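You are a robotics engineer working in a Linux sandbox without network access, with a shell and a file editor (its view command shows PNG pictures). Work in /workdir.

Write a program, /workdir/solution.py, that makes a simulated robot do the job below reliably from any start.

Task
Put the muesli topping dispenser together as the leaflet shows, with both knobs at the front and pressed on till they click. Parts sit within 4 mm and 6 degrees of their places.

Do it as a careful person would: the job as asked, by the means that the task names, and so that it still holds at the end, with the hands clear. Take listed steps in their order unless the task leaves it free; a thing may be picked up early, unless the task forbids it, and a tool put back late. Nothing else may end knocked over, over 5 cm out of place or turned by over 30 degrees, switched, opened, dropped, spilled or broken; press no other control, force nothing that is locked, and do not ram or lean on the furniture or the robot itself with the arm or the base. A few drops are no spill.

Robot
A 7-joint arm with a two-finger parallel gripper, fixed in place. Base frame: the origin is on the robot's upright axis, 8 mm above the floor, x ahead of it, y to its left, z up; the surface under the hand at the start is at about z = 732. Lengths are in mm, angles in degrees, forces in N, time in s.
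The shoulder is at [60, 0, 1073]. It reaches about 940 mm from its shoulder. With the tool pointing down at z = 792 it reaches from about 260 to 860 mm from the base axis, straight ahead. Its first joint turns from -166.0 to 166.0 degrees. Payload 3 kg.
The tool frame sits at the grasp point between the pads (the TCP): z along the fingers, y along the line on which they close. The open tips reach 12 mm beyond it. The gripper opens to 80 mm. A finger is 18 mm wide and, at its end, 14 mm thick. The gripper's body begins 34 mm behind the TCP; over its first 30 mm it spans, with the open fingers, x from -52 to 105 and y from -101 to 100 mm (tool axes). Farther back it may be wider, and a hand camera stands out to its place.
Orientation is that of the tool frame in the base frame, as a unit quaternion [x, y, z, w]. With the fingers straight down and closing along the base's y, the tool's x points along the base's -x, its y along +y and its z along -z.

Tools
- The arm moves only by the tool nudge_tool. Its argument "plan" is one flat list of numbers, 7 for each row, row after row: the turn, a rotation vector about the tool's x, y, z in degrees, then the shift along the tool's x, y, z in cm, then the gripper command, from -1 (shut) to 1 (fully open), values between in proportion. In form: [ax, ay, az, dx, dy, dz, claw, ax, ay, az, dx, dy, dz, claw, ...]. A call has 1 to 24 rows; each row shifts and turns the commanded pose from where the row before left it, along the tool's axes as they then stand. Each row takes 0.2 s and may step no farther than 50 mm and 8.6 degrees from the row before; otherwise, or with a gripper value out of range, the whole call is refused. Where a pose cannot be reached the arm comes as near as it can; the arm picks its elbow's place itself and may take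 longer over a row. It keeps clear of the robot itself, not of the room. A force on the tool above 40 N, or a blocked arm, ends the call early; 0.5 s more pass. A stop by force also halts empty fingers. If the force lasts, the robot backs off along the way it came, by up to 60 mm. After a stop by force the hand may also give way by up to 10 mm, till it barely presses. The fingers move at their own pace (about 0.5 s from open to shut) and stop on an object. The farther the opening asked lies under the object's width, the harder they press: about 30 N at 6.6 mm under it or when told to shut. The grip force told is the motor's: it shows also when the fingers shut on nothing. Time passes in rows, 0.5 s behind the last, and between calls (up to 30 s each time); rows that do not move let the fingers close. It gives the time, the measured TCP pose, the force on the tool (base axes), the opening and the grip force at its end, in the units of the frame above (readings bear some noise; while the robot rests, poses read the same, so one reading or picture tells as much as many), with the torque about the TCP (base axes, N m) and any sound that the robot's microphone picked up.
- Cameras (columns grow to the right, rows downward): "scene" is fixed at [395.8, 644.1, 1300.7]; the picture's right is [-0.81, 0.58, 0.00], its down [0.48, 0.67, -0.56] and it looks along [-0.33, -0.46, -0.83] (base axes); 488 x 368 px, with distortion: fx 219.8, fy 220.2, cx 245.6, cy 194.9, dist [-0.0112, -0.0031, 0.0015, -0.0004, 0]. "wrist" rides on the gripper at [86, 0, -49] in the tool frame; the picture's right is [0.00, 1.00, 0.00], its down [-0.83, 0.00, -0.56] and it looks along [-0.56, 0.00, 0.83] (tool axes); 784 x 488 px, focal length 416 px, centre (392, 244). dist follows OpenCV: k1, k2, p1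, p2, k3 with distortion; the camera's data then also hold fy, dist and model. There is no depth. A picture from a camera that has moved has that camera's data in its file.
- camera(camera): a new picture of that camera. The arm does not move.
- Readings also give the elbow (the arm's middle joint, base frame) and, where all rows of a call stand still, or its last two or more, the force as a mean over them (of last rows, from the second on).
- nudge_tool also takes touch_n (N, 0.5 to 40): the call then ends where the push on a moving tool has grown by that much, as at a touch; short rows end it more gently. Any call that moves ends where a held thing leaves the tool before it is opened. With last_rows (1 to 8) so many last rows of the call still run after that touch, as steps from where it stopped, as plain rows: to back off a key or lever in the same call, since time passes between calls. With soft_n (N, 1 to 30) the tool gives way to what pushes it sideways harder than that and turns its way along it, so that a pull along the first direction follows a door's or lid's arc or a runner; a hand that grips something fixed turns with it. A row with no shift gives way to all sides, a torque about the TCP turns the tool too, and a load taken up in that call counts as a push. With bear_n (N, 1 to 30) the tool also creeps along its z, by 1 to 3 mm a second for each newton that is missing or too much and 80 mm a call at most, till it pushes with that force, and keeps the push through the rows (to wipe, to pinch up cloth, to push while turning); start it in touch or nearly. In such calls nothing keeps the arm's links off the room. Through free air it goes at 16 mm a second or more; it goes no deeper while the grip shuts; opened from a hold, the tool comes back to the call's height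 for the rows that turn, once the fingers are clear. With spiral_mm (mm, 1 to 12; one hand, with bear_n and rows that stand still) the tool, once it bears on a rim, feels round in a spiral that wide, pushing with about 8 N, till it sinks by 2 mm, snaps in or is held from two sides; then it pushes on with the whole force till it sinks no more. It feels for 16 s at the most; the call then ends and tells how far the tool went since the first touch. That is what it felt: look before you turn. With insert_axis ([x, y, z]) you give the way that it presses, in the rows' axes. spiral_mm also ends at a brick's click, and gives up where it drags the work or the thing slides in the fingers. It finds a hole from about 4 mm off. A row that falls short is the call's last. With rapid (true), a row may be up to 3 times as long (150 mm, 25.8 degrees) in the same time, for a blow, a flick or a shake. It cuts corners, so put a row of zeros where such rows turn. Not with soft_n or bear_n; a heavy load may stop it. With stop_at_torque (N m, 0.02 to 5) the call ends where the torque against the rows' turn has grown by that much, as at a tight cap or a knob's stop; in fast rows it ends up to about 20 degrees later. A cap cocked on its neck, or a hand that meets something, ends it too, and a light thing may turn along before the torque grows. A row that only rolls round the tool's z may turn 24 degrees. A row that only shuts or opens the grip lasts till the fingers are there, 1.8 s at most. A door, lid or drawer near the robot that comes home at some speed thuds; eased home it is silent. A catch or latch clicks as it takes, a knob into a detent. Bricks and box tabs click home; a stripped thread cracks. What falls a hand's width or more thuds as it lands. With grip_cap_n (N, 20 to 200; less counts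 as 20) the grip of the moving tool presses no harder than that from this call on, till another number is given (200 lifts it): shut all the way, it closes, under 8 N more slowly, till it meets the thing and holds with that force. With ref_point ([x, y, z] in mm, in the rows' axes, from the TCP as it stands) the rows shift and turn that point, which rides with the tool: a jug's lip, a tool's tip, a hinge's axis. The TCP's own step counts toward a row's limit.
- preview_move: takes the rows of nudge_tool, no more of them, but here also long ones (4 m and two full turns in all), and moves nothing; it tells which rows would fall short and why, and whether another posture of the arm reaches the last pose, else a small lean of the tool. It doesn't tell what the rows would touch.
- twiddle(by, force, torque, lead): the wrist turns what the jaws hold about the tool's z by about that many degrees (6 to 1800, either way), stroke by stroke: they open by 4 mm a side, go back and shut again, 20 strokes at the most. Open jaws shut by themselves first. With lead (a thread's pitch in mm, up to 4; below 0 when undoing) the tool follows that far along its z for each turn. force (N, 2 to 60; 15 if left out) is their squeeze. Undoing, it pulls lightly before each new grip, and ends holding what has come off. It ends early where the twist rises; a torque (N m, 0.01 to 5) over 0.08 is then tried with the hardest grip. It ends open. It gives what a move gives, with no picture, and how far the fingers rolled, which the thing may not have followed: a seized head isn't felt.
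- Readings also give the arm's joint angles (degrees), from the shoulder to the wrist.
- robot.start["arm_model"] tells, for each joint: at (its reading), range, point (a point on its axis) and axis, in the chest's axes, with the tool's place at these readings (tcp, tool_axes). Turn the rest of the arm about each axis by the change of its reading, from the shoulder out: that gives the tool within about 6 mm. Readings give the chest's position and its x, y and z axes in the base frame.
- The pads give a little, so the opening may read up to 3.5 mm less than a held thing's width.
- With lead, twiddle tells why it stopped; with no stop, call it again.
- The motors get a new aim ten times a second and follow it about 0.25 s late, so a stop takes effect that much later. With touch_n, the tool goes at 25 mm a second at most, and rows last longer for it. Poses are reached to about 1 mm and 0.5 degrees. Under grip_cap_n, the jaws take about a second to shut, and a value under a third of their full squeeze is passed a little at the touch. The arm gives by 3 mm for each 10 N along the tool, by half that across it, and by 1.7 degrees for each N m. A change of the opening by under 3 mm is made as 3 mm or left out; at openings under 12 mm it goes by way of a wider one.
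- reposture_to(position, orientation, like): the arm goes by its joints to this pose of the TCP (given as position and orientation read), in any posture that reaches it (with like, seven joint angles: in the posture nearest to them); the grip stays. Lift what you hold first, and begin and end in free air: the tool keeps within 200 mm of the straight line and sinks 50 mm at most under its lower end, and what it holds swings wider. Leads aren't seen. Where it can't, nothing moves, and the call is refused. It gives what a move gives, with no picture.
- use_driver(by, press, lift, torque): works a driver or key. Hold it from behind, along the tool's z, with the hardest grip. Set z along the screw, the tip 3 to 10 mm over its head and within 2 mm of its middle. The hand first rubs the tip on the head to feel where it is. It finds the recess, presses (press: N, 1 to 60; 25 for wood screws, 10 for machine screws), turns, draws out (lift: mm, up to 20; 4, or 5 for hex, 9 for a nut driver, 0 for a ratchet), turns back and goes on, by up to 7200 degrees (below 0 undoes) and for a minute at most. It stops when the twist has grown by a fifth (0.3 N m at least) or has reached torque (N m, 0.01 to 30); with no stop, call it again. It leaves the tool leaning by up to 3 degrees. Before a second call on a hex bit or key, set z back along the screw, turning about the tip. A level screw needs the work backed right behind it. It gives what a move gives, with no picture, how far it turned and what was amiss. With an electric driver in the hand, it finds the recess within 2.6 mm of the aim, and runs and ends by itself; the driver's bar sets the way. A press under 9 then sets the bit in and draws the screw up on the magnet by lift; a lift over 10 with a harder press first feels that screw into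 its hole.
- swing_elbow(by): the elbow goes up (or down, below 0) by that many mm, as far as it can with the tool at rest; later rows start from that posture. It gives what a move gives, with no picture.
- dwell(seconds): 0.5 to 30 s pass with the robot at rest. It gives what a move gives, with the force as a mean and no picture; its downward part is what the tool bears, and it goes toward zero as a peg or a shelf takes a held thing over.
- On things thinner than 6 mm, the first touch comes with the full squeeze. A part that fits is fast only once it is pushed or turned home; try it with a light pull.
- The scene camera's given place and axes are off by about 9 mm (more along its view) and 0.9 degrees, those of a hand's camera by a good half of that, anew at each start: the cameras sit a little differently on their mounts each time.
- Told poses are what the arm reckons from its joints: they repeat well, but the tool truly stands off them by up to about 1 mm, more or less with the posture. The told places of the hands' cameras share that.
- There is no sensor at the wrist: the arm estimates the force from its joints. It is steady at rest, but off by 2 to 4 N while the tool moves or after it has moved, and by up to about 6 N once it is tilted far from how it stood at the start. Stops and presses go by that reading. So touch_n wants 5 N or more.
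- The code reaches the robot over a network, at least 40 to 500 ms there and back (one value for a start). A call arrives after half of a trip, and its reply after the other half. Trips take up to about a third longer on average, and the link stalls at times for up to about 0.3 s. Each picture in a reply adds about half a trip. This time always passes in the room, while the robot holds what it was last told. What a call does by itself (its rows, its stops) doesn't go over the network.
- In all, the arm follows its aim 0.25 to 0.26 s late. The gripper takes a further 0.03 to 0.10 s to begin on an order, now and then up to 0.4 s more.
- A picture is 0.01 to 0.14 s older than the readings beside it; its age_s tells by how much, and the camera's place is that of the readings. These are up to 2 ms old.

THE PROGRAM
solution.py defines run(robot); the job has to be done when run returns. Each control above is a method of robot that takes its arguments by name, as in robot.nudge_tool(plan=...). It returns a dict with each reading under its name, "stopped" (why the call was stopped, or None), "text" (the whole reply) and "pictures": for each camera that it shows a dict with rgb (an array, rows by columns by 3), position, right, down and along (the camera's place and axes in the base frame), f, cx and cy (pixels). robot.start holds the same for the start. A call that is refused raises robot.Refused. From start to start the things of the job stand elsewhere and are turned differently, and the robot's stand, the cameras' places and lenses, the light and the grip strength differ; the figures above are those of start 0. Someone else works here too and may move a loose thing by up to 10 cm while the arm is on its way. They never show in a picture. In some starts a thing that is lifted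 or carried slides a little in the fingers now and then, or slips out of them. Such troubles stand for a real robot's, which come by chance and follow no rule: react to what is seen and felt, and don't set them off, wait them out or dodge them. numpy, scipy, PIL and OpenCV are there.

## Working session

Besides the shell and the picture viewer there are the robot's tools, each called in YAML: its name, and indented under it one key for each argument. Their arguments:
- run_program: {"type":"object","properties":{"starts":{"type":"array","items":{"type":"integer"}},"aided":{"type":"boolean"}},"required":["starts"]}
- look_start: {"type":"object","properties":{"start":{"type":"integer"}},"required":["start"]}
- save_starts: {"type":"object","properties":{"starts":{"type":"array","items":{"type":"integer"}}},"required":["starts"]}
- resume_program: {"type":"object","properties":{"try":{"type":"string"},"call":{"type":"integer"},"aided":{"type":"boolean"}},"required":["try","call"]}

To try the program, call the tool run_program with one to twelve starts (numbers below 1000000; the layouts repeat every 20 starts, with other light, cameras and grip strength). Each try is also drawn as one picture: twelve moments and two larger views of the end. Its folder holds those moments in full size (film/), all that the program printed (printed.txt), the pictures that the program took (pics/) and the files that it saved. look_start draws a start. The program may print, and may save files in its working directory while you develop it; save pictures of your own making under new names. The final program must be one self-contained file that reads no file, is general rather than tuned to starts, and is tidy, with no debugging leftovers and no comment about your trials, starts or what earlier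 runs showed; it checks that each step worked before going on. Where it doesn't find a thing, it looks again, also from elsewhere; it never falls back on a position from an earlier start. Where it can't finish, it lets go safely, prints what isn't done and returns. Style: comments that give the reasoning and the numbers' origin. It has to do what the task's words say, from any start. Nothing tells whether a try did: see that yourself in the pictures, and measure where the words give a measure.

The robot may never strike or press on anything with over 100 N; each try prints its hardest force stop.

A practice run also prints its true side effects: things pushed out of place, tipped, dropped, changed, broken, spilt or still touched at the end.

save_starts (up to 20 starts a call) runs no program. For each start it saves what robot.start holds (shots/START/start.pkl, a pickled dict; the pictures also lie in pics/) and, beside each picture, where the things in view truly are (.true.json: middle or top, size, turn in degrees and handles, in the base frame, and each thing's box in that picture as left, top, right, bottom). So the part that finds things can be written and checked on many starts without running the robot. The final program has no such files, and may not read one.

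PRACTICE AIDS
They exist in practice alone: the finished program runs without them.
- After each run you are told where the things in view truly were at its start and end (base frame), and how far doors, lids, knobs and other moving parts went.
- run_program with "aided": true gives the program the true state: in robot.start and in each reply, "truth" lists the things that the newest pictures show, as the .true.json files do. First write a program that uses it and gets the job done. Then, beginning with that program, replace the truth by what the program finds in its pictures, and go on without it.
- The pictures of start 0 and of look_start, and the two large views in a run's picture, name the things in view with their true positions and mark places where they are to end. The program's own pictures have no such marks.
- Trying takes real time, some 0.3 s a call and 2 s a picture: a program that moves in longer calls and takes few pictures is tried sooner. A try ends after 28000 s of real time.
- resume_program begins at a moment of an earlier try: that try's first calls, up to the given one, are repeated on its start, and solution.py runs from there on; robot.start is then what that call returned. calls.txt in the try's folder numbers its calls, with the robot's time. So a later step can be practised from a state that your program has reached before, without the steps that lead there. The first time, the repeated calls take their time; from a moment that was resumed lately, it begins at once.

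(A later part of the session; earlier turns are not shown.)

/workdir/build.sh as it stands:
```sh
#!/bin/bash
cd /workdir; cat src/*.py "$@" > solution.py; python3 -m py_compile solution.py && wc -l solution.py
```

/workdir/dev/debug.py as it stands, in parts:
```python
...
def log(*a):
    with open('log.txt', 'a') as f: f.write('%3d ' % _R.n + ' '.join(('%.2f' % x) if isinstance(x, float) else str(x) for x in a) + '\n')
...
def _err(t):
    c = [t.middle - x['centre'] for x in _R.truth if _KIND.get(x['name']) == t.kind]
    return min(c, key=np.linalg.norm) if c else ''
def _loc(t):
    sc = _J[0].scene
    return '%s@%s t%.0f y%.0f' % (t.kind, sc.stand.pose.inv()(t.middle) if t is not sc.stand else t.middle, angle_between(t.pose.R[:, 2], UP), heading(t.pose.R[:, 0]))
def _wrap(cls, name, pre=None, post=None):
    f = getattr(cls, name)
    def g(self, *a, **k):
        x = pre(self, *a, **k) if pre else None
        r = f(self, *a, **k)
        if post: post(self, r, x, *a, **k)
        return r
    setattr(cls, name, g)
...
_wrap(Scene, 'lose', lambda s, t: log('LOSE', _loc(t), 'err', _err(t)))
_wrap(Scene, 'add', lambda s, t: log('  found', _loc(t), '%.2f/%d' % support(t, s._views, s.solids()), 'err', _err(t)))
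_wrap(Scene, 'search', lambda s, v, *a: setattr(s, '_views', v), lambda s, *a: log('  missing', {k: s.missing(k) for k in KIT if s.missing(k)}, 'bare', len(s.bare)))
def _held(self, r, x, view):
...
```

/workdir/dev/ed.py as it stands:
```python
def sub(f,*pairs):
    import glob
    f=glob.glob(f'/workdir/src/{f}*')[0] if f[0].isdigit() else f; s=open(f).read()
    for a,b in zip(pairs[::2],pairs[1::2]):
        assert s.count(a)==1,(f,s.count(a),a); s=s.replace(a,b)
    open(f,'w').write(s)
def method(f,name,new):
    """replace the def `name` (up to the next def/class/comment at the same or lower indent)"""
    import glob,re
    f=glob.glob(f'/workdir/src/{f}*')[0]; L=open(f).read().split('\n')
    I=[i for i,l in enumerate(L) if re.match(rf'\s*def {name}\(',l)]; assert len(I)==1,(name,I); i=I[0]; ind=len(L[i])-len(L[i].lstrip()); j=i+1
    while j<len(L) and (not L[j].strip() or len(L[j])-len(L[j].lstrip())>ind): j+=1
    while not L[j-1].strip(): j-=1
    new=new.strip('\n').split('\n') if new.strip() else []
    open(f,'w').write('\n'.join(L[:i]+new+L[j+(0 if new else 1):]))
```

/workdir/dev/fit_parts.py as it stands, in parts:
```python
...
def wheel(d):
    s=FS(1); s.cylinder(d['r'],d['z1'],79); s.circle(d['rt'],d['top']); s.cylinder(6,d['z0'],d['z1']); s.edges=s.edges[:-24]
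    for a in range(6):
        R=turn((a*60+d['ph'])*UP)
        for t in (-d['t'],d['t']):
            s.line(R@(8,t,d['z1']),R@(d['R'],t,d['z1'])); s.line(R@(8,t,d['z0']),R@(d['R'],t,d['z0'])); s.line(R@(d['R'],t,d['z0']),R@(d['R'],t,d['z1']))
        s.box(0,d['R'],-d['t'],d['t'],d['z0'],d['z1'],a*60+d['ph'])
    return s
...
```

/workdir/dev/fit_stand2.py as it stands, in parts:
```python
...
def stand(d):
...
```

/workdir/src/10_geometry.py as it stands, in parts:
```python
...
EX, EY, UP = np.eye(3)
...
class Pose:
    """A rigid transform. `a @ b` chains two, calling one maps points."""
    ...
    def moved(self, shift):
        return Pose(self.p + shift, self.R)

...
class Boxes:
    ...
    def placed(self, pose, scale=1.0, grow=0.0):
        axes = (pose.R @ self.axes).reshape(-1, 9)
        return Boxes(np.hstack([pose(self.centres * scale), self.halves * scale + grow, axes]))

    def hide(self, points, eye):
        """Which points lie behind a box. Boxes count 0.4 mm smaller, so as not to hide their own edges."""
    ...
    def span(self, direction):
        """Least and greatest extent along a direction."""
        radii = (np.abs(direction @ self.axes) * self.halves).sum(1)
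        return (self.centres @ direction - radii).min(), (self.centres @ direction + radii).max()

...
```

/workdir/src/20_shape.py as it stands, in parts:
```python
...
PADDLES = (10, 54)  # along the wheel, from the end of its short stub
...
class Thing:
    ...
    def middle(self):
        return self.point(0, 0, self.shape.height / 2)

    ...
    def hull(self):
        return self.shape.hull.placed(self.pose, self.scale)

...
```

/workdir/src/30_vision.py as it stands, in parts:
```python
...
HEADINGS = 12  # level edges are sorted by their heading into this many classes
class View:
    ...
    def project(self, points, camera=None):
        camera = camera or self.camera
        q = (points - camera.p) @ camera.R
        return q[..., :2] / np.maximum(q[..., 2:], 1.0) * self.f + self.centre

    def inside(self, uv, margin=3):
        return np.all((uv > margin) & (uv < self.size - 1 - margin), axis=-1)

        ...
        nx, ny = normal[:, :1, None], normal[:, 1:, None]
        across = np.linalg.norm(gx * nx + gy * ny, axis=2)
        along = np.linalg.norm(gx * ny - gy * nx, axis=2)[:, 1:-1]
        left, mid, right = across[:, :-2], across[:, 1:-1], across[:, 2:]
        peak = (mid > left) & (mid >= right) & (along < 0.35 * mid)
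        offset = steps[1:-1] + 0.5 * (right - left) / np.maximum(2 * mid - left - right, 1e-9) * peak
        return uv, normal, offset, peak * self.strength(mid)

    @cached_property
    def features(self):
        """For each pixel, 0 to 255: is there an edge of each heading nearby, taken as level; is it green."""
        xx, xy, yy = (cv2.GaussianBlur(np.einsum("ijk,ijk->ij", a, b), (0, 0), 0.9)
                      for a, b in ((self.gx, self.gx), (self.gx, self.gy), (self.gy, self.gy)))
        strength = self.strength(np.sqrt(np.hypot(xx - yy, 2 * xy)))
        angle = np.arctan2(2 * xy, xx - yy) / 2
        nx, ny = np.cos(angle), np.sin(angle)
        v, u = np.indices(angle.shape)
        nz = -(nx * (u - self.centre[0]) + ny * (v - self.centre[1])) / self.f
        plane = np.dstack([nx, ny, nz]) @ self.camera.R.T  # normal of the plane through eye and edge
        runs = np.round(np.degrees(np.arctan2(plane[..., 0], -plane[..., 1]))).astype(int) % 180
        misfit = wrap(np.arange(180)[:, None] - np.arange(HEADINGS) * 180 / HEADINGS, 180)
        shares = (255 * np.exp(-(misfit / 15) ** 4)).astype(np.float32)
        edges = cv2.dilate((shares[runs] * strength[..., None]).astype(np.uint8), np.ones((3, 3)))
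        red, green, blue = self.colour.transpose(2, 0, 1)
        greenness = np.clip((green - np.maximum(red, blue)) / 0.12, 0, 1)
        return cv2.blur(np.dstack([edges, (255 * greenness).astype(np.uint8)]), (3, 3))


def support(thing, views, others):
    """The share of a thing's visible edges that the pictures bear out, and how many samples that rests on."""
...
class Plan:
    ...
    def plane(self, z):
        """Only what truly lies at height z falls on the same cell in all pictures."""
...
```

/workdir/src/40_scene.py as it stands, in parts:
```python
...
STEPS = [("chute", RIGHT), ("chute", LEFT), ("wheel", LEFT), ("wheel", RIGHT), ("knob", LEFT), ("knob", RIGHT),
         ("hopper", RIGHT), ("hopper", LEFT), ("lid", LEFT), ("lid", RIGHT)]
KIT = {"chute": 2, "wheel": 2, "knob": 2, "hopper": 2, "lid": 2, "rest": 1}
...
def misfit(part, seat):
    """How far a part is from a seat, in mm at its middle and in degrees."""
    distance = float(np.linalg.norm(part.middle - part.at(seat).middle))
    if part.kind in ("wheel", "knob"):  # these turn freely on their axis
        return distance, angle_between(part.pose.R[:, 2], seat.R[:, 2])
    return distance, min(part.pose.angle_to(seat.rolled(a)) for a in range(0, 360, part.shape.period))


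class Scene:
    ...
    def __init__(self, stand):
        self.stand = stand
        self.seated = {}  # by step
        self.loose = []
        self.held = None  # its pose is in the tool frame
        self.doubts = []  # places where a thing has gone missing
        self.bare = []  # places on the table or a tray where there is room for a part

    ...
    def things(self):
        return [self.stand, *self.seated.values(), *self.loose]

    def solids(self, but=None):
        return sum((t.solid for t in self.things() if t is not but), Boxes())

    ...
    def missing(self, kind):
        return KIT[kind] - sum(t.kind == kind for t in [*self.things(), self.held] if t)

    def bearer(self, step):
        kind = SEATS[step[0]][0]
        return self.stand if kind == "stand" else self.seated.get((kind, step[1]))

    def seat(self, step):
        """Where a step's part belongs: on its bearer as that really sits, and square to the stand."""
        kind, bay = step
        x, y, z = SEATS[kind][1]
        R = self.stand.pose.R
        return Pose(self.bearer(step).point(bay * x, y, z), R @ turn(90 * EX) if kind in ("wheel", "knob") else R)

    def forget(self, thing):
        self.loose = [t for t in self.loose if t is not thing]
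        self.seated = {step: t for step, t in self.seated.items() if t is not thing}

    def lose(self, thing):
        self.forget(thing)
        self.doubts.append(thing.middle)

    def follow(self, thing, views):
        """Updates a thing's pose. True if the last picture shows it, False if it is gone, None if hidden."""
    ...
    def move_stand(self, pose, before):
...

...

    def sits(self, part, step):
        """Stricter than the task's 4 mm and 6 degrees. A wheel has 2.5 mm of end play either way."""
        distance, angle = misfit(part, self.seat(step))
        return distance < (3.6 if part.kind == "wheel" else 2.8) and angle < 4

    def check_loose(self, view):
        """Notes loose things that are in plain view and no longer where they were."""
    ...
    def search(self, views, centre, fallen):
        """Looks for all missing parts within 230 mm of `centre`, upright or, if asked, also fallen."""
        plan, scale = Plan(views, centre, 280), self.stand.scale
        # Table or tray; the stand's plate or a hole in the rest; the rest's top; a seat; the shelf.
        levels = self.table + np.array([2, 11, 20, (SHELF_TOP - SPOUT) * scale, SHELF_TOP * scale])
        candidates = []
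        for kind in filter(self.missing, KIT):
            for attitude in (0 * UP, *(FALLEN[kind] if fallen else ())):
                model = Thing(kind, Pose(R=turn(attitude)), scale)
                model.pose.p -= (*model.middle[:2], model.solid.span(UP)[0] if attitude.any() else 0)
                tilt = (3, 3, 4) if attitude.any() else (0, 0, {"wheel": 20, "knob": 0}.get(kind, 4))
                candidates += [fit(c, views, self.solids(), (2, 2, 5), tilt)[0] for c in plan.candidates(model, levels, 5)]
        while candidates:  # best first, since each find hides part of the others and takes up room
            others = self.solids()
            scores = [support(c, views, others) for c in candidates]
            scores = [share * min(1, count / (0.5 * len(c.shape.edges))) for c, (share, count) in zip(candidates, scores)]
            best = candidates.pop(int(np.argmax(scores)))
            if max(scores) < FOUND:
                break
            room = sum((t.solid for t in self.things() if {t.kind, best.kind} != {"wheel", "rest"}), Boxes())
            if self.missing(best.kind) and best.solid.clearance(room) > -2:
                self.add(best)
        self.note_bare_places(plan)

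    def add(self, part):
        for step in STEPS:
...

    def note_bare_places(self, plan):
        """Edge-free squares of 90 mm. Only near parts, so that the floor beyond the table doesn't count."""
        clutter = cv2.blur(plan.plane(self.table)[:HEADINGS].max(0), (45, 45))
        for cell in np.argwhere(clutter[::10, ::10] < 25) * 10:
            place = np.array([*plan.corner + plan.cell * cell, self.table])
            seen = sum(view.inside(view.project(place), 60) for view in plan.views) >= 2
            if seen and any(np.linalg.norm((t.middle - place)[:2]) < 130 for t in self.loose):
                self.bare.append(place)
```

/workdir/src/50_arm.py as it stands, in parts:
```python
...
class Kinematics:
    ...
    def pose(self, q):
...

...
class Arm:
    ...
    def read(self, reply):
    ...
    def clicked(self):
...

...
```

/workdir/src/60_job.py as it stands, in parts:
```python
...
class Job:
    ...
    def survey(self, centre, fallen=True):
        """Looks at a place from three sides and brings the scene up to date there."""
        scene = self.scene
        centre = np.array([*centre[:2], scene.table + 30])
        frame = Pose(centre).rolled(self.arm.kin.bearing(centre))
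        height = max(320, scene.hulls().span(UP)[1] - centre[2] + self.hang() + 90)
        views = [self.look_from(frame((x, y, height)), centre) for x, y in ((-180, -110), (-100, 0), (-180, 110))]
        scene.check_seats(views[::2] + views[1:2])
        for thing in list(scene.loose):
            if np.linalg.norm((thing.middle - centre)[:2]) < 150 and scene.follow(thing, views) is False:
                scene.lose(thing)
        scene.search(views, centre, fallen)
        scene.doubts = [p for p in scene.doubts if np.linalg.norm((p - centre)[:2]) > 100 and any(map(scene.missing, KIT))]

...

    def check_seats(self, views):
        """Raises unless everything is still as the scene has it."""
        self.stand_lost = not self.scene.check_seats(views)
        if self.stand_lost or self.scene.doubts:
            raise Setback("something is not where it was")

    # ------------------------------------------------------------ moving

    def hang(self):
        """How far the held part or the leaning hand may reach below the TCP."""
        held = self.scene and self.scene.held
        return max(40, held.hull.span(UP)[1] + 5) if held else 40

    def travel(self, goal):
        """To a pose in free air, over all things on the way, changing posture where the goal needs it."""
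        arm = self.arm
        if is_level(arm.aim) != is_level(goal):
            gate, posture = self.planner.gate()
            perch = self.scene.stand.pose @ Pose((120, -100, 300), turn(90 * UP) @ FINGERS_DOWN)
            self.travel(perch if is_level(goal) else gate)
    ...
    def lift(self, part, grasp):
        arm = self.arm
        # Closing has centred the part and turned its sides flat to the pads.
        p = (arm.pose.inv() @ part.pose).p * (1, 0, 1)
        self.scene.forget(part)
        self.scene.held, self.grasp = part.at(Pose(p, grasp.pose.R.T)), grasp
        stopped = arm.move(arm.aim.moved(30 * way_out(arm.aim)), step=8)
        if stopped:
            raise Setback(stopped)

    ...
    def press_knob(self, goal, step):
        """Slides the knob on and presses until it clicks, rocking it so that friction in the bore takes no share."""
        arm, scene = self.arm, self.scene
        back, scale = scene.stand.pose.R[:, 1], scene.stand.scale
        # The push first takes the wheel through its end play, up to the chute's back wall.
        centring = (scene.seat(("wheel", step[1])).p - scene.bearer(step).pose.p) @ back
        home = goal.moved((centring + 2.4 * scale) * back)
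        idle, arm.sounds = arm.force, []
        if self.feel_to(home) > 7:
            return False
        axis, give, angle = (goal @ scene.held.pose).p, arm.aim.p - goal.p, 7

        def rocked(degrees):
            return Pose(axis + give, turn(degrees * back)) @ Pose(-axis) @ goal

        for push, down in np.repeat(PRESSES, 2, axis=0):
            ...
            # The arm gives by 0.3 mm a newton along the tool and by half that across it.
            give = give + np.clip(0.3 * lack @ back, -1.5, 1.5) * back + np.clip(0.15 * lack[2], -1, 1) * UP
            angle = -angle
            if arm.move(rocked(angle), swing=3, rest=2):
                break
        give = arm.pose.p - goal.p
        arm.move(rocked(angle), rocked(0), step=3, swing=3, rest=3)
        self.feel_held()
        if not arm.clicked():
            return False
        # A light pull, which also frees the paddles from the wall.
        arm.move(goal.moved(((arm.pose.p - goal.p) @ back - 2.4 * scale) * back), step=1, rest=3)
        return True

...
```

View /tmp/a.png

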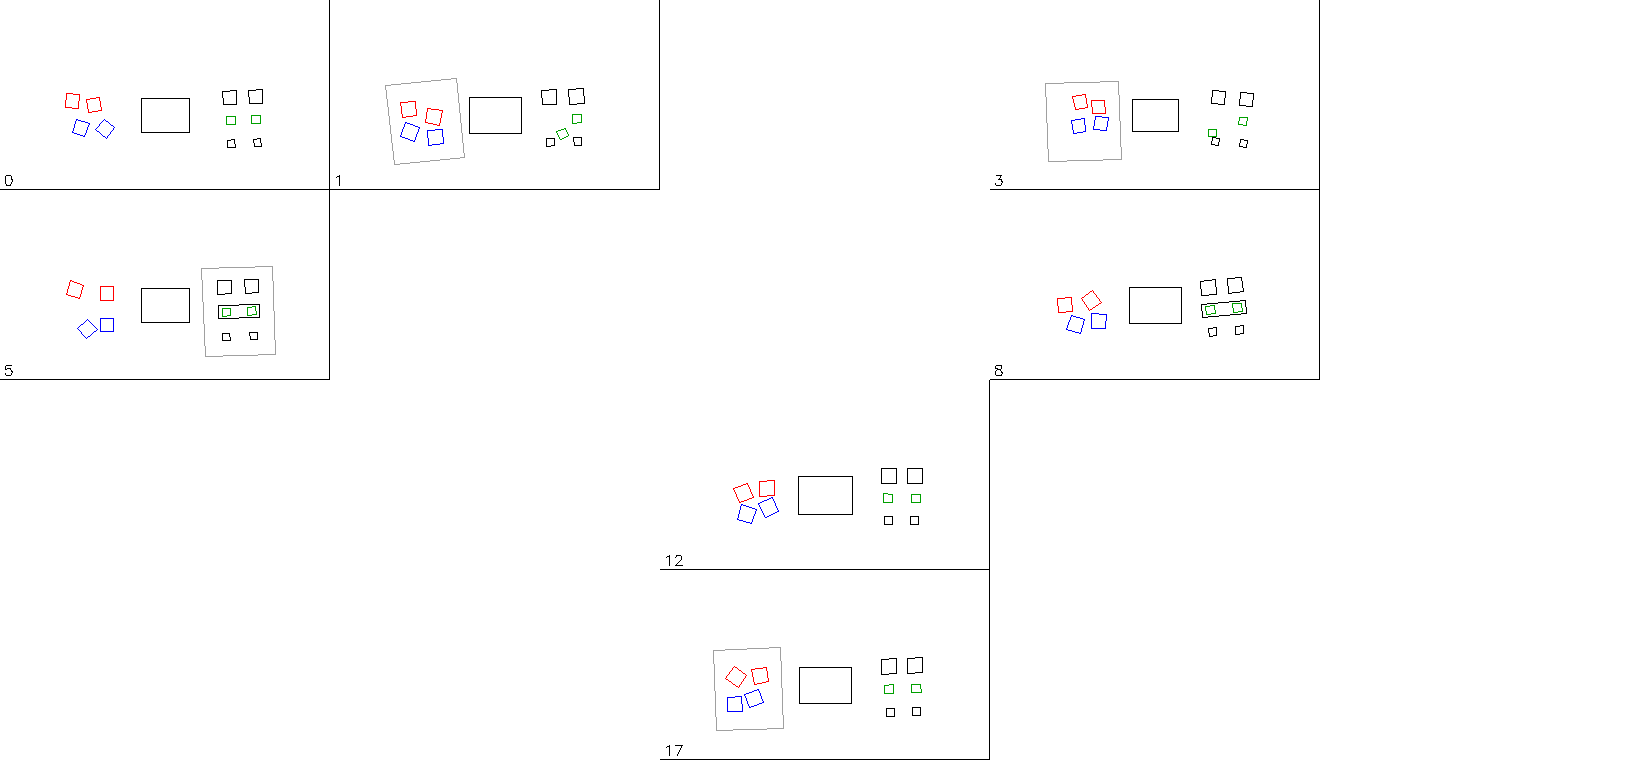

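```bash
cd /workdir && python3 - <<'E'
exec(open('dev/ed.py').read())
sub('30','''    @cached_property
    def features(self):''','''    @cached_property
    def green(self):
        """For each pixel, 0 to 1. The wheels' green is 30 % and more over their red and blue."""
        red, green, blue = self.colour.transpose(2, 0, 1)
        return np.clip((green - np.maximum(red, blue)) / 0.12, 0, 1)

    def shows_wheel(self, wheel, others):
        """Whether the picture is green where the wheel's paddles should be; None if they are hidden."""
        grid = itertools.product((-8, 0, 8), (-8, 0, 8), np.linspace(PADDLES[0] + 5, PADDLES[1] - 5, 6))
        points = wheel.pose(np.array(list(grid)) * wheel.scale)
        uv = self.project(points)
        hidden = (others.placed(Pose(), grow=1.5) + self.blockers).hide(points, self.camera.p)
        u, v = np.rint(uv[self.inside(uv) & ~hidden]).astype(int).T
        return bool(self.green[v, u].mean() > 0.4) if len(u) >= 8 else None

    @cached_property
    def features(self):''',
'''        red, green, blue = self.colour.transpose(2, 0, 1)
        greenness = np.clip((green - np.maximum(red, blue)) / 0.12, 0, 1)
        return cv2.blur(np.dstack([edges, (255 * greenness).astype(np.uint8)]), (3, 3))''',
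'''        return cv2.blur(np.dstack([edges, (255 * self.green).astype(np.uint8)]), (3, 3))''')
sub('40','''        self.doubts = []  # places''','''        self.clicked = set()  # bays whose knob has been heard to click
        self.doubts = []  # places''')
method('40','check_seats','''
    def check_seats(self, views):
        """Measures the stand and every part on it. False if the stand itself is gone."""
        before = self.stand.pose
        if self.follow(self.stand, views) is False:
            return False
        self.move_stand(self.stand.pose, before)
        for step in STEPS:
            if step in self.seated and (not self.bearer(step) or self.in_seat(self.seated[step], step, views) is False):
                self.lose(self.seated[step])
        return True

    def in_seat(self, part, step, views):
        """Measures a part at its seat. True if it sits there, False if not, None if the seat is hidden."""
        if part.kind == "wheel":  # the slots fix its place better than the few edges that show
            part.pose = self.seat(step)
            return views[-1].shows_wheel(part, self.solids(but=part))
        return self.follow(part, views) and self.sits(part, step)
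''')
method('40','sits','''
    def sits(self, part, step):
        """Stricter than the task's 4 mm and 6 degrees. A knob shares its wheel's 2.5 mm of end play."""
        distance, angle = misfit(part, self.seat(step))
        return distance < (3.6 if part.kind in ("wheel", "knob") else 2.8) and angle < 4
''')
sub('40','''        candidates = []
        for kind in filter''','''        self.search_seats(views)
        candidates = []
        for kind in filter''',
'''                self.add(best)
        self.note_bare_places(plan)''','''                self.loose.append(best)
        self.note_bare_places(plan)''')
method('40','add','''
    def search_seats(self, views):
        """Finds missing parts that are in a seat after all."""
        for step in STEPS:
            kind, bay = step
            if step in self.seated or not self.bearer(step) or not self.missing(kind):
                continue
            part = Thing(kind, self.seat(step), self.stand.scale)
            if (kind != "knob" or bay in self.clicked) and self.follow(part, views) and self.sits(part, step):
                if self.in_seat(part, step, views):
                    self.seated[step] = part
''')
method('40','note_bare_places','''
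    def note_bare_places(self, plan):
        """Places with no edge within 32 mm. Only near parts, so that the floor beyond the table doesn't count."""
        edges = cv2.blur((plan.plane(self.table)[:HEADINGS].max(0) > 90).astype(np.float32), (7, 7)) > 0.3
        room = cv2.distanceTransform(np.uint8(~edges), cv2.DIST_L2, 3) * plan.cell
        for cell in np.argwhere(room[::5, ::5] > 32) * 5:
            place = np.array([*plan.corner + plan.cell * cell, self.table])
            seen = sum(view.inside(view.project(place), 30) for view in plan.views) >= 2
            if seen and any(np.linalg.norm((t.middle - place)[:2]) < 130 for t in self.loose):
                self.bare.append(place)
''')
sub('60','''        scene.check_seats(views[::2] + views[1:2])
''','''        if np.linalg.norm((scene.stand.middle - centre)[:2]) < 200:
            scene.check_seats(views)
''','for x, y in ((-180, -110), (-100, 0), (-180, 110))]','for x, y in ((-180, -110), (-180, 110), (-100, 0))]',
'''        centring = (scene.seat(("wheel", step[1])).p - scene.bearer(step).pose.p) @ back
        home = goal.moved((centring + 2.4 * scale) * back)
''','''        home = goal.moved(2.4 * scale * back)
''','''        if not arm.clicked():
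            return False
''','''        if not arm.clicked():
            return False
        scene.clicked.add(step[1])
''','''        self.scene.forget(part)
        self.scene.held,''','''        self.scene.forget(part)
        if part.hull.span(UP)[0] < self.scene.table + 7:
            self.scene.bare.append(np.array([*part.middle[:2], self.scene.table]))
        self.scene.held,''')
sub('dev/debug.py','''_wrap(Scene, 'add', lambda s, t: log('  found', _loc(t), '%.2f/%d' % support(t, s._views, s.solids()), 'err', _err(t)))
_wrap(Scene, 'search', lambda s, v, *a: setattr(s, '_views', v), lambda s, *a: log('  missing', {k: s.missing(k) for k in KIT if s.missing(k)}, 'bare', len(s.bare)))''',
'''def _search(s, r, before, views, *a):
    for t in s.things():
        if t not in before: log('  found', 'loose' if t in s.loose else 'SEATED', _loc(t), '%.2f/%d' % support(t, views, s.solids(but=t)), 'err', _err(t))
    log('  missing', {k: s.missing(k) for k in KIT if s.missing(k)}, 'bare', len(s.bare))
_wrap(Scene, 'search', lambda s, *a: s.things(), _search)
_wrap(View, 'shows_wheel', None, lambda s, r, x, t, o: r is not None and log('    green', r, _loc(t), 'err', _err(t)))''')
E
cat dev/t_parts.py
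```

```text
exec(open('/workdir/dev/g2.py').read())
for n in RUNS:
    V,st0,err0=loadrun(n,False); t0=time.time()
    sv=[v for v in V if v.tag=='stand']; per=[]
    for v in sv:
        P=Plan([v],st0.pose.p,190,3.); c=P.candidates(st0.at(Pose()),[st0.pose.p[2]],1)
        t=fit(c[0],[v],Boxes(),(4,4,10),(1,1,2))[0]; per.append(t)
    # joint
    from scipy.optimize import least_squares
    def res(x):
        t=Thing('stand',Pose(x[:3]).rolled(x[3]),x[4]); e=Pose(x[5:8],turn(x[8:]))
        return np.concatenate([(v.project(t.outline(UP)[0],v.camera@e)-v.project(p.outline(UP)[0]))[::8].ravel() for v,p in zip(sv,per)]+[x[5:8]/5,x[8:]/.5])
    x=least_squares(res,[*per[0].pose.p,heading(per[0].pose.R[:,0]),1,0,0,0,0,0,0]).x
    st=Thing('stand',Pose(x[:3]).rolled(x[3]),x[4]); e=Pose(x[5:8],turn(x[8:]))
    for v in V: v.camera=v.camera@e
    st,e2=fit(st,sv,Boxes(),(1,1,1),(0,0,.3),.003,(1,.1))
    for v in V: v.camera=v.camera@e2
    print(n,'%.1fs'%(time.time()-t0),st.pose.p-st0.pose.p,round(st.scale/st0.scale,4),(e@e2).p-err0.p,e2.p,'%.2f'%support(st,sv,Boxes())[0])
    T={json.dumps(t) for v in V if 'tray' in v.tag for t in v.truth}; T=[json.loads(t) for t in T]; z=st.pose.p[2]
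    for tag,x in (('ctray',-300),('wtray',300)):
        vs=[v for v in V if v.tag==tag]; P=Plan(vs,st.pose((x,0,0)),280); t0=time.time(); line=''
        for kind in ('chute','hopper','wheel','knob','lid','rest'):
            line+=' '+kind[:2]+':'
            for c in P.candidates(Thing(kind,Pose(),st.scale),[z+2,z+11,z+20,z+78*st.scale],4):
                c=fit(c,vs,st.solid,(2,2,5),(0,0,30 if kind=='wheel' else 0 if kind=='knob' else 4))[0]; s,_=support(c,vs,st.solid)
                d=min([np.linalg.norm(c.middle-t['centre']) for t in T if KIND.get(t['name'])==kind])
                line+=(' [%.0f %.1f]'%(100*s,d) if d<12 else ' %.0f'%(100*s))
        print('   %d %.1fs'%(len(vs),time.time()-t0),line)
```

```bash
cd /workdir && ./build.sh dev/debug.py
```

```text
1566 solution.py
```

run_program:
  starts: [34,4,0]
  aided: true

```text
start 34: the program ran to its end; ended at 1391 s after 1110 calls; force stops 3, the hardest at 49 N; side effects: md chute1 is still touched; picture: runs/018_start34/film.png
truly, at the start (base frame, mm): cream chute middle [66.0, 691.0, 784.0], turned 83.0 degrees; green paddle wheel middle [542.0, 340.0, 794.0], turned -42.0 degrees; clear hopper middle [133.0, 766.0, 805.0], turned -73.0 degrees; hopper lid middle [606.0, 415.0, 763.0], turned -42.0 degrees; cream chute middle [139.0, 638.0, 784.0], turned -27.0 degrees; green paddle wheel middle [508.0, 296.0, 788.0], turned 42.0 degrees; clear hopper middle [218.0, 709.0, 805.0], turned 71.0 degrees; hopper lid middle [688.0, 340.0, 763.0], turned -42.0 degrees; black knob middle [474.0, 269.0, 759.0], turned 138.0 degrees; black knob middle [556.0, 194.0, 759.0], turned 138.0 degrees; dispenser stand middle [392.0, 498.0, 783.0], turned -41.0 degrees; wheel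 rest middle [581.0, 305.0, 756.0], turned -42.0 degrees; wheel tray middle [581.0, 305.0, 750.0], turned -42.0 degrees; topping dispenser leaflet middle [592.0, 706.0, 875.0], turned -43.0 degrees
truly, at the end (base frame, mm): cream chute middle [105.0, 560.0, 785.0], turned 171.0 degrees; green paddle wheel middle [426.0, 462.0, 868.0], turned 140.0 degrees; clear hopper middle [133.0, 767.0, 805.0], turned -73.0 degrees; hopper lid middle [606.0, 415.0, 763.0], turned -42.0 degrees; cream chute middle [432.0, 470.0, 860.0], turned -40.0 degrees; green paddle wheel middle [102.0, 545.0, 788.0], turned 37.0 degrees; clear hopper middle [-35.0, 645.0, 805.0], turned 98.0 degrees; hopper lid middle [688.0, 340.0, 763.0], turned -42.0 degrees; black knob middle [98.0, 516.0, 766.0], turned -18.0 degrees; black knob middle [402.0, 434.0, 868.0], turned -40.0 degrees; dispenser stand middle [392.0, 499.0, 783.0], turned -41.0 degrees; wheel rest middle [581.0, 305.0, 756.0], turned -42.0 degrees; wheel tray middle [581.0, 305.0, 750.0], turned -42.0 degrees; topping dispenser leaflet middle [592.0, 706.0, 875.0], turned -43.0 degrees; chute tray middle [115.0, 687.0, 750.0], turned -35.0 degrees
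Looking again: the hopper doesn't go in.
Looking again: something is not where it was.
Looking again: something is not where it was.
Looking again: the arm falls short of its goal.
Looking again: the arm falls short of its goal.
Looking again: stopped in row 4: the force on the tool passed its limit at 45 N (the readings are from after the stop); the commanded pose is now the measured one.
Looking again: stopped in row 2: the force on the tool passed its limit at 49 N (the readings are from after the stop); the commanded pose is now the measured one.
Looking again: stopped in row 4: the force on the tool passed its limit at 43 N (the readings are from after the stop); the commanded pose is now the measured one.
Looking again: the chute can't be fitted as it is held.
Looking again: the chute doesn't go in.
Looking again: the chute doesn't go in.
Looking again: the chute doesn't go in.
Looking again: the chute doesn't go in.
Looking again: the chute doesn't go in.
Looking again: the chute doesn't go in.
Looking again: the chute doesn't go in.
Looking again: the chute doesn't go in.
Looking again: the chute doesn't go in.
Looking again: the chute doesn't go in.
Looking again: the chute doesn't go in.
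Looking again: the chute doesn't go in.
Looking again: the chute doesn't go in.
Looking again: the chute doesn't go in.
Looking again: the chute doesn't go in.
Looking again: the chute doesn't go in.
Looking again: the chute doesn't go in.
Not fitted: the right chute, the left chute, the left wheel, the right wheel, the left knob, the right knob, the right hopper, the left hopper, the left lid, the right lid.

start 4: the program ran to its end; ended at 1150 s after 762 calls; force stops 16, the hardest at 51 N; side effects: md chute1 is still touched; picture: runs/018_start4/film.png
truly, at the start (base frame, mm): cream chute middle [155.0, 622.0, 778.0], turned -37.0 degrees; green paddle wheel middle [634.0, 276.0, 788.0], turned -38.0 degrees; clear hopper middle [207.0, 672.0, 798.0], turned 131.0 degrees; hopper lid middle [690.0, 355.0, 757.0], turned -38.0 degrees; cream chute middle [253.0, 587.0, 778.0], turned 128.0 degrees; green paddle wheel middle [715.0, 213.0, 788.0], turned -38.0 degrees; clear hopper middle [326.0, 647.0, 798.0], turned -37.0 degrees; hopper lid middle [778.0, 286.0, 757.0], turned -38.0 degrees; black knob middle [571.0, 203.0, 753.0], turned 142.0 degrees; black knob middle [659.0, 134.0, 753.0], turned 142.0 degrees; wheel rest middle [675.0, 244.0, 750.0], turned -38.0 degrees; wheel tray middle [675.0, 244.0, 744.0], turned -38.0 degrees
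truly, at the end (base frame, mm): cream chute middle [510.0, 424.0, 829.0], turned -43.0 degrees; green paddle wheel middle [530.0, 447.0, 907.0], turned 138.0 degrees; clear hopper middle [146.0, 600.0, 798.0], turned 172.0 degrees; hopper lid middle [690.0, 355.0, 757.0], turned -38.0 degrees; cream chute middle [534.0, 452.0, 899.0], turned 138.0 degrees; green paddle wheel middle [506.0, 420.0, 837.0], turned 137.0 degrees; clear hopper middle [265.0, 759.0, 798.0], turned -15.0 degrees; black knob middle [505.0, 420.0, 908.0], turned -41.0 degrees; black knob middle [481.0, 393.0, 837.0], turned -43.0 degrees; dispenser stand middle [468.0, 455.0, 777.0], turned -43.0 degrees; wheel rest middle [675.0, 244.0, 750.0], turned -38.0 degrees; wheel tray middle [675.0, 244.0, 744.0], turned -38.0 degrees; topping dispenser leaflet middle [683.0, 719.0, 870.0], turned -43.0 degrees; chute tray middle [241.0, 635.0, 744.0], turned -37.0 degrees
e.
Looking again: stopped in row 3: the force on the tool passed its limit at 41 N (the readings are from after the stop); the commanded pose is now the measured one.
Looking again: stopped in row 3: the force on the tool passed its limit at 41 N (the readings are from after the stop); the commanded pose is now the measured one.
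Looking again: the arm falls short of its goal.
Looking again: stopped in row 4: the force on the tool passed its limit at 51 N (the readings are from after the stop); the commanded pose is now the measured one.
Looking again: the arm falls short of its goal.
Looking again: stopped in row 4: the force on the tool passed its limit at 48 N (the readings are from after the stop); the commanded pose is now the measured one.
Looking again: stopped in row 3: the force on the tool passed its limit at 42 N (the readings are from after the stop); the commanded pose is now the measured one.
Looking again: stopped in row 3: the force on the tool passed its limit at 41 N (the readings are from after the stop); the commanded pose is now the measured one.
Looking again: the arm falls short of its goal.
Looking again: stopped in row 4: the force on the tool passed its limit at 40 N (the readings are from after the stop); the commanded pose is now the measured one.
Looking again: the arm falls short of its goal.
Looking again: stopped in row 4: the force on the tool passed its limit at 47 N (the readings are from after the stop); the commanded pose is now the measured one.
Looking again: stopped in row 4: the force on the tool passed its limit at 40 N (the readings are from after the stop); the commanded pose is now the measured one.
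Looking again: stopped in row 3: the force on the tool passed its limit at 41 N (the readings are from after the stop); the commanded pose is now the measured one.
Looking again: stopped in row 3: the force on the tool passed its limit at 42 N (the readings are from after the stop); the commanded pose is now the measured one.
Looking again: stopped in row 3: the force on the tool passed its limit at 42 N (the readings are from after the stop); the commanded pose is now the measured one.
Looking again: stopped in row 3: the force on the tool passed its limit at 42 N (the readings are from after the stop); the commanded pose is now the measured one.
Not fitted: the right chute, the left chute, the left wheel, the right wheel, the left knob, the right knob, the right hopper, the left hopper, the left lid, the right lid.

start 0: the program ran to its end; ended at 2876 s after 1713 calls; force stops 0; side effects: md chute1 is still touched; picture: runs/018_start0/film.png
truly, at the start (base frame, mm): cream chute middle [41.0, 653.0, 771.0], turned -144.0 degrees; green paddle wheel middle [545.0, 323.0, 781.0], turned -34.0 degrees; clear hopper middle [78.0, 760.0, 791.0], turned -39.0 degrees; hopper lid middle [594.0, 401.0, 751.0], turned -34.0 degrees; cream chute middle [118.0, 593.0, 771.0], turned -165.0 degrees; green paddle wheel middle [628.0, 268.0, 781.0], turned -34.0 degrees; clear hopper middle [137.0, 696.0, 791.0], turned 63.0 degrees; hopper lid middle [681.0, 343.0, 751.0], turned -34.0 degrees; black knob middle [492.0, 248.0, 747.0], turned 146.0 degrees; black knob middle [579.0, 190.0, 747.0], turned 146.0 degrees; dispenser stand middle [345.0, 494.0, 770.0], turned -36.0 degrees
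truly, at the end (base frame, mm): cream chute middle [308.0, 529.0, 821.0], turned -36.0 degrees; green paddle wheel middle [304.0, 522.0, 829.0], turned 144.0 degrees; clear hopper middle [78.0, 760.0, 791.0], turned -39.0 degrees; hopper lid middle [592.0, 399.0, 751.0], turned -34.0 degrees; cream chute middle [330.0, 319.0, 1044.0], turned 140.0 degrees; green paddle wheel middle [325.0, 313.0, 1052.0], turned 140.0 degrees; clear hopper middle [510.0, 193.0, 791.0], turned 23.0 degrees; hopper lid middle [679.0, 341.0, 751.0], turned -34.0 degrees; black knob middle [283.0, 493.0, 829.0], turned -36.0 degrees; black knob middle [302.0, 286.0, 1052.0], turned -40.0 degrees; dispenser stand middle [346.0, 495.0, 770.0], turned -37.0 degrees; wheel rest middle [585.0, 293.0, 744.0], turned -34.0 degrees; wheel tray middle [585.0, 293.0, 738.0], turned -34.0 degrees
Looking again: the hopper doesn't go in.
Looking again: something is not where it was.
Looking again: something is not where it was.
Looking again: something is not where it was.
Looking again: the stand is not to be seen.
Looking again: the stand is not to be seen.
Looking again: the stand is not to be seen.
Looking again: the stand is not to be seen.
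Looking again: the stand is not to be seen.
Looking again: the stand is not to be seen.
Looking again: the stand is not to be seen.
Looking again: the stand is not to be seen.
Looking again: the stand is not to be seen.
Looking again: the stand is not to be seen.
Looking again: the stand is not to be seen.
Looking again: the stand is not to be seen.
Looking again: the stand is not to be seen.
Looking again: the stand is not to be seen.
Looking again: the stand is not to be seen.
Looking again: the stand is not to be seen.
Looking again: the stand is not to be seen.
Looking again: the arm falls short of its goal.
Looking again: the arm falls short of its goal.
Looking again: the arm falls short of its goal.
Looking again: the arm falls short of its goal.
Looking again: the arm falls short of its goal.
Not fitted: the right chute, the left chute, the left wheel, the right wheel, the left knob, the right knob, the right hopper, the left hopper, the left lid, the right lid.
```

```bash
cd /workdir; for r in 34 0; do echo == $r; awk '/INSTALL \(.hopper/{f=1} f&&!/follow True/{print; n++} n>34{exit}' runs/018_start$r/log.txt | cut -c1-130; done
```

```text
== 34
291 INSTALL ('hopper', 1)
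295     held hopper [-0.7 -0.   0.1] [-0.  -0.2  0.2] 0.75/82 w 56.40 err [ 0.3 -0.6  0.6]
295     green True wheel@[-52.9  -2.2 101.6] t90 y-41 err [0.7 1.6 0.7]
295     green True wheel@[ 51.7  -2.3 101.5] t90 y-41 err [-0.2  0.1  0.7]
298     held hopper [-0.8 -0.1  0.2] [-0.1 -0.2  0.2] 0.71/82 w 56.40 err [ 0.4 -0.6  0.6]
298     green True wheel@[-52.7  -2.3 101.1] t90 y-41 err [0.9 1.5 0.7]
298     green True wheel@[ 51.8  -2.3 101.1] t90 y-41 err [-0.1  0.1  0.7]
300 STOP nudge_tool stopped in row 8: the force on the tool changed by as much as was asked; the commanded pose now lies on the ro
300   feel short 3.26 [0.3 0.6 3.3] F [-0.6 -0.2  0.9]
304     held hopper [-0.6 -0.   0.1] [-0.1 -0.2  0.2] 0.72/82 w 56.40 err [-0.5 -0.4  0.6]
304     green True wheel@[-52.9  -2.2 100.5] t90 y-41 err [0.7 1.8 0.6]
304     green True wheel@[ 51.9  -1.8 100.1] t90 y-41 err [0.1 0.5 0.1]
306 STOP nudge_tool stopped in row 3: the force on the tool changed by as much as was asked; the commanded pose now lies on the ro
306   feel short 13.11 [ 1.   1.  13.1] F [-0.1 -0.7  1.2]
310     held hopper [-0.7 -0.1  0.1] [-0.1 -0.3  0.2] 0.71/82 w 56.40 err [-0.1 -0.9  0.9]
310     green True wheel@[-52.8  -2.2 100.5] t90 y-41 err [0.8 1.6 0.7]
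310     green True wheel@[ 51.8  -1.7 100.2] t90 y-41 err [0.1 0.4 0.5]
312 STOP nudge_tool stopped in row 8: the force on the tool changed by as much as was asked; the commanded pose now lies on the ro
312   feel short 3.68 [0.6 1.2 3.7] F [-1.2 -0.7  2. ]
316     held hopper [-0.6  0.  -0.1] [-0.  -0.2  0.1] 0.72/82 w 56.40 err [-0.1 -0.7  0.5]
316     green True wheel@[-52.8  -2.2 100.7] t90 y-41 err [0.7 1.7 0.6]
316     green True wheel@[ 51.6  -1.8 100.1] t90 y-41 err [-0.2  0.5 -0. ]
320 STOP nudge_tool stopped in row 7: the force on the tool changed by as much as was asked; the commanded pose now lies on the ro
320   feel short 4.21 [-0.7  0.   4.2] F [-0.4 -0.8  1.2]
324     held hopper [-0.7 -0.  -0. ] [-0.1 -0.2  0.1] 0.73/82 w 56.40 err [-0.2 -0.5  0.2]
324     green True wheel@[-52.8  -2.2 100.4] t90 y-41 err [0.8 1.9 0.7]
324     green True wheel@[ 52.   -1.8 100.2] t90 y-41 err [0.2 0.5 0.5]
326 STOP nudge_tool stopped in row 8: the force on the tool changed by as much as was asked; the commanded pose now lies on the ro
326   feel short 3.83 [ 0.1 -0.9  3.8] F [ 0.  -0.3  0.1]
327 PRINT Looking again: the hopper doesn't go in.
328 INSTALL ('hopper', 1)
332     held hopper [-0.6 -0.  -0.1] [-0.  -0.2  0.3] 0.77/82 w 56.40 err [-0.2 -0.1  0.2]
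332     green True wheel@[-52.7  -2.2 101.1] t90 y-41 err [0.9 1.8 0.5]
332     green True wheel@[ 51.8  -2.4 101.1] t90 y-41 err [0.8 0.2 0.5]
335     held hopper [-0.6 -0.  -0. ] [-0.1 -0.2  0.2] 0.74/82 w 56.40 err [-0.  -0.5  0.7]
== 0
280 INSTALL ('hopper', 1)
284     held hopper [-0.1 -0.1 -0.5] [ 0.2 -0.3 -0. ] 0.83/84 w 53.90 err [-0.1 -0.   0.1]
284     green True wheel@[-50.8  -2.5  97.2] t90 y-37 err [-1.   1.6 -0.9]
284     green True wheel@[49.7 -2.2 97.3] t90 y-37 err [-0.2  0.9 -0.9]
287     held hopper [-0.2 -0.2 -0.8] [ 0.5 -0.9  0.2] 0.79/84 w 53.90 err [ 0.6 -0.3  0.1]
287     green True wheel@[-50.6  -2.   96. ] t90 y-37 err [-1.1  1.6 -0.9]
287     green True wheel@[49.9 -1.6 96. ] t90 y-37 err [-0.2  0.9 -1. ]
289 STOP nudge_tool stopped in row 7: the force on the tool changed by as much as was asked; the commanded pose now lies on the ro
289   feel short 3.74 [-0.3  0.3  3.7] F [-1.7  1.2  0.4]
293     held hopper [-0.1 -0.1 -0.9] [ 0.5 -1.1  0.3] 0.81/84 w 53.90 err [0.  0.4 0.1]
293     green True wheel@[-50.7  -2.1  95.7] t90 y-37 err [-1.3  1.6 -0.9]
293     green True wheel@[49.4 -2.2 95.6] t90 y-37 err [-1.   1.9 -1. ]
295 STOP nudge_tool stopped in row 9: the force on the tool changed by as much as was asked; the commanded pose now lies on the ro
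295   feel short 4.03 [-0.3  0.2  4. ] F [-0.3  0.6  0.3]
299     held hopper [-0.1 -0.1 -0.9] [ 0.5 -1.2  0.3] 0.79/84 w 53.90 err [0.3 0.6 0.3]
299     green True wheel@[-50.7  -2.   95.5] t90 y-37 err [-1.2  1.6 -0.8]
299     green True wheel@[49.4 -1.5 95.8] t90 y-37 err [-0.5  1.3 -0.6]
301 STOP nudge_tool stopped in row 9: the force on the tool changed by as much as was asked; the commanded pose now lies on the ro
301   feel short 3.78 [0.3 1.1 3.8] F [0.8 0.4 1.2]
305     held hopper [-0.1 -0.1 -0.9] [ 0.5 -1.2  0.3] 0.80/84 w 53.90 err [-0.   0.3  0.2]
305     green True wheel@[-50.7  -2.2  95.8] t90 y-37 err [-1.   1.8 -0.9]
305     green True wheel@[49.5 -2.5 96.1] t90 y-37 err [-0.8  0.6 -0.6]
309 STOP nudge_tool stopped in row 6: the force on the tool changed by as much as was asked; the commanded pose now lies on the ro
309   feel short 3.80 [-0.4  0.2  3.8] F [-1.3 -2.2  3.2]
313     held hopper [-0.1 -0.2 -0.9] [ 0.5 -1.3  0.4] 0.79/84 w 53.90 err [ 0.4 -0.3  0.8]
313     green True wheel@[-50.8  -2.1  95.7] t90 y-37 err [-1.   1.6 -1.1]
313     green True wheel@[49.6 -2.7 96.4] t90 y-37 err [-0.8  0.3 -0.5]
315 STOP nudge_tool stopped in row 7: the force on the tool changed by as much as was asked; the commanded pose now lies on the ro
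315   feel short 3.74 [ 0.2 -0.4  3.7] F [ 0.3 -1.3  0.5]
316 PRINT Looking again: the hopper doesn't go in.
317 INSTALL ('hopper', 1)
321     held hopper [-0.1 -0.2 -0.9] [ 0.5 -1.3  0.4] 0.85/84 w 53.90 err [-0.2  0.2  0.8]
321     green True wheel@[-50.6  -2.3  96.7] t90 y-37 err [-1.   1.7 -1.2]
321     green True wheel@[49.5 -3.4 96.6] t90 y-37 err [-1.3  0.1 -1.3]
324     held hopper [-0.1 -0.2 -0.9] [ 0.5 -1.3  0.4] 0.78/84 w 53.90 err [-0.1  0.2  0.5]
```

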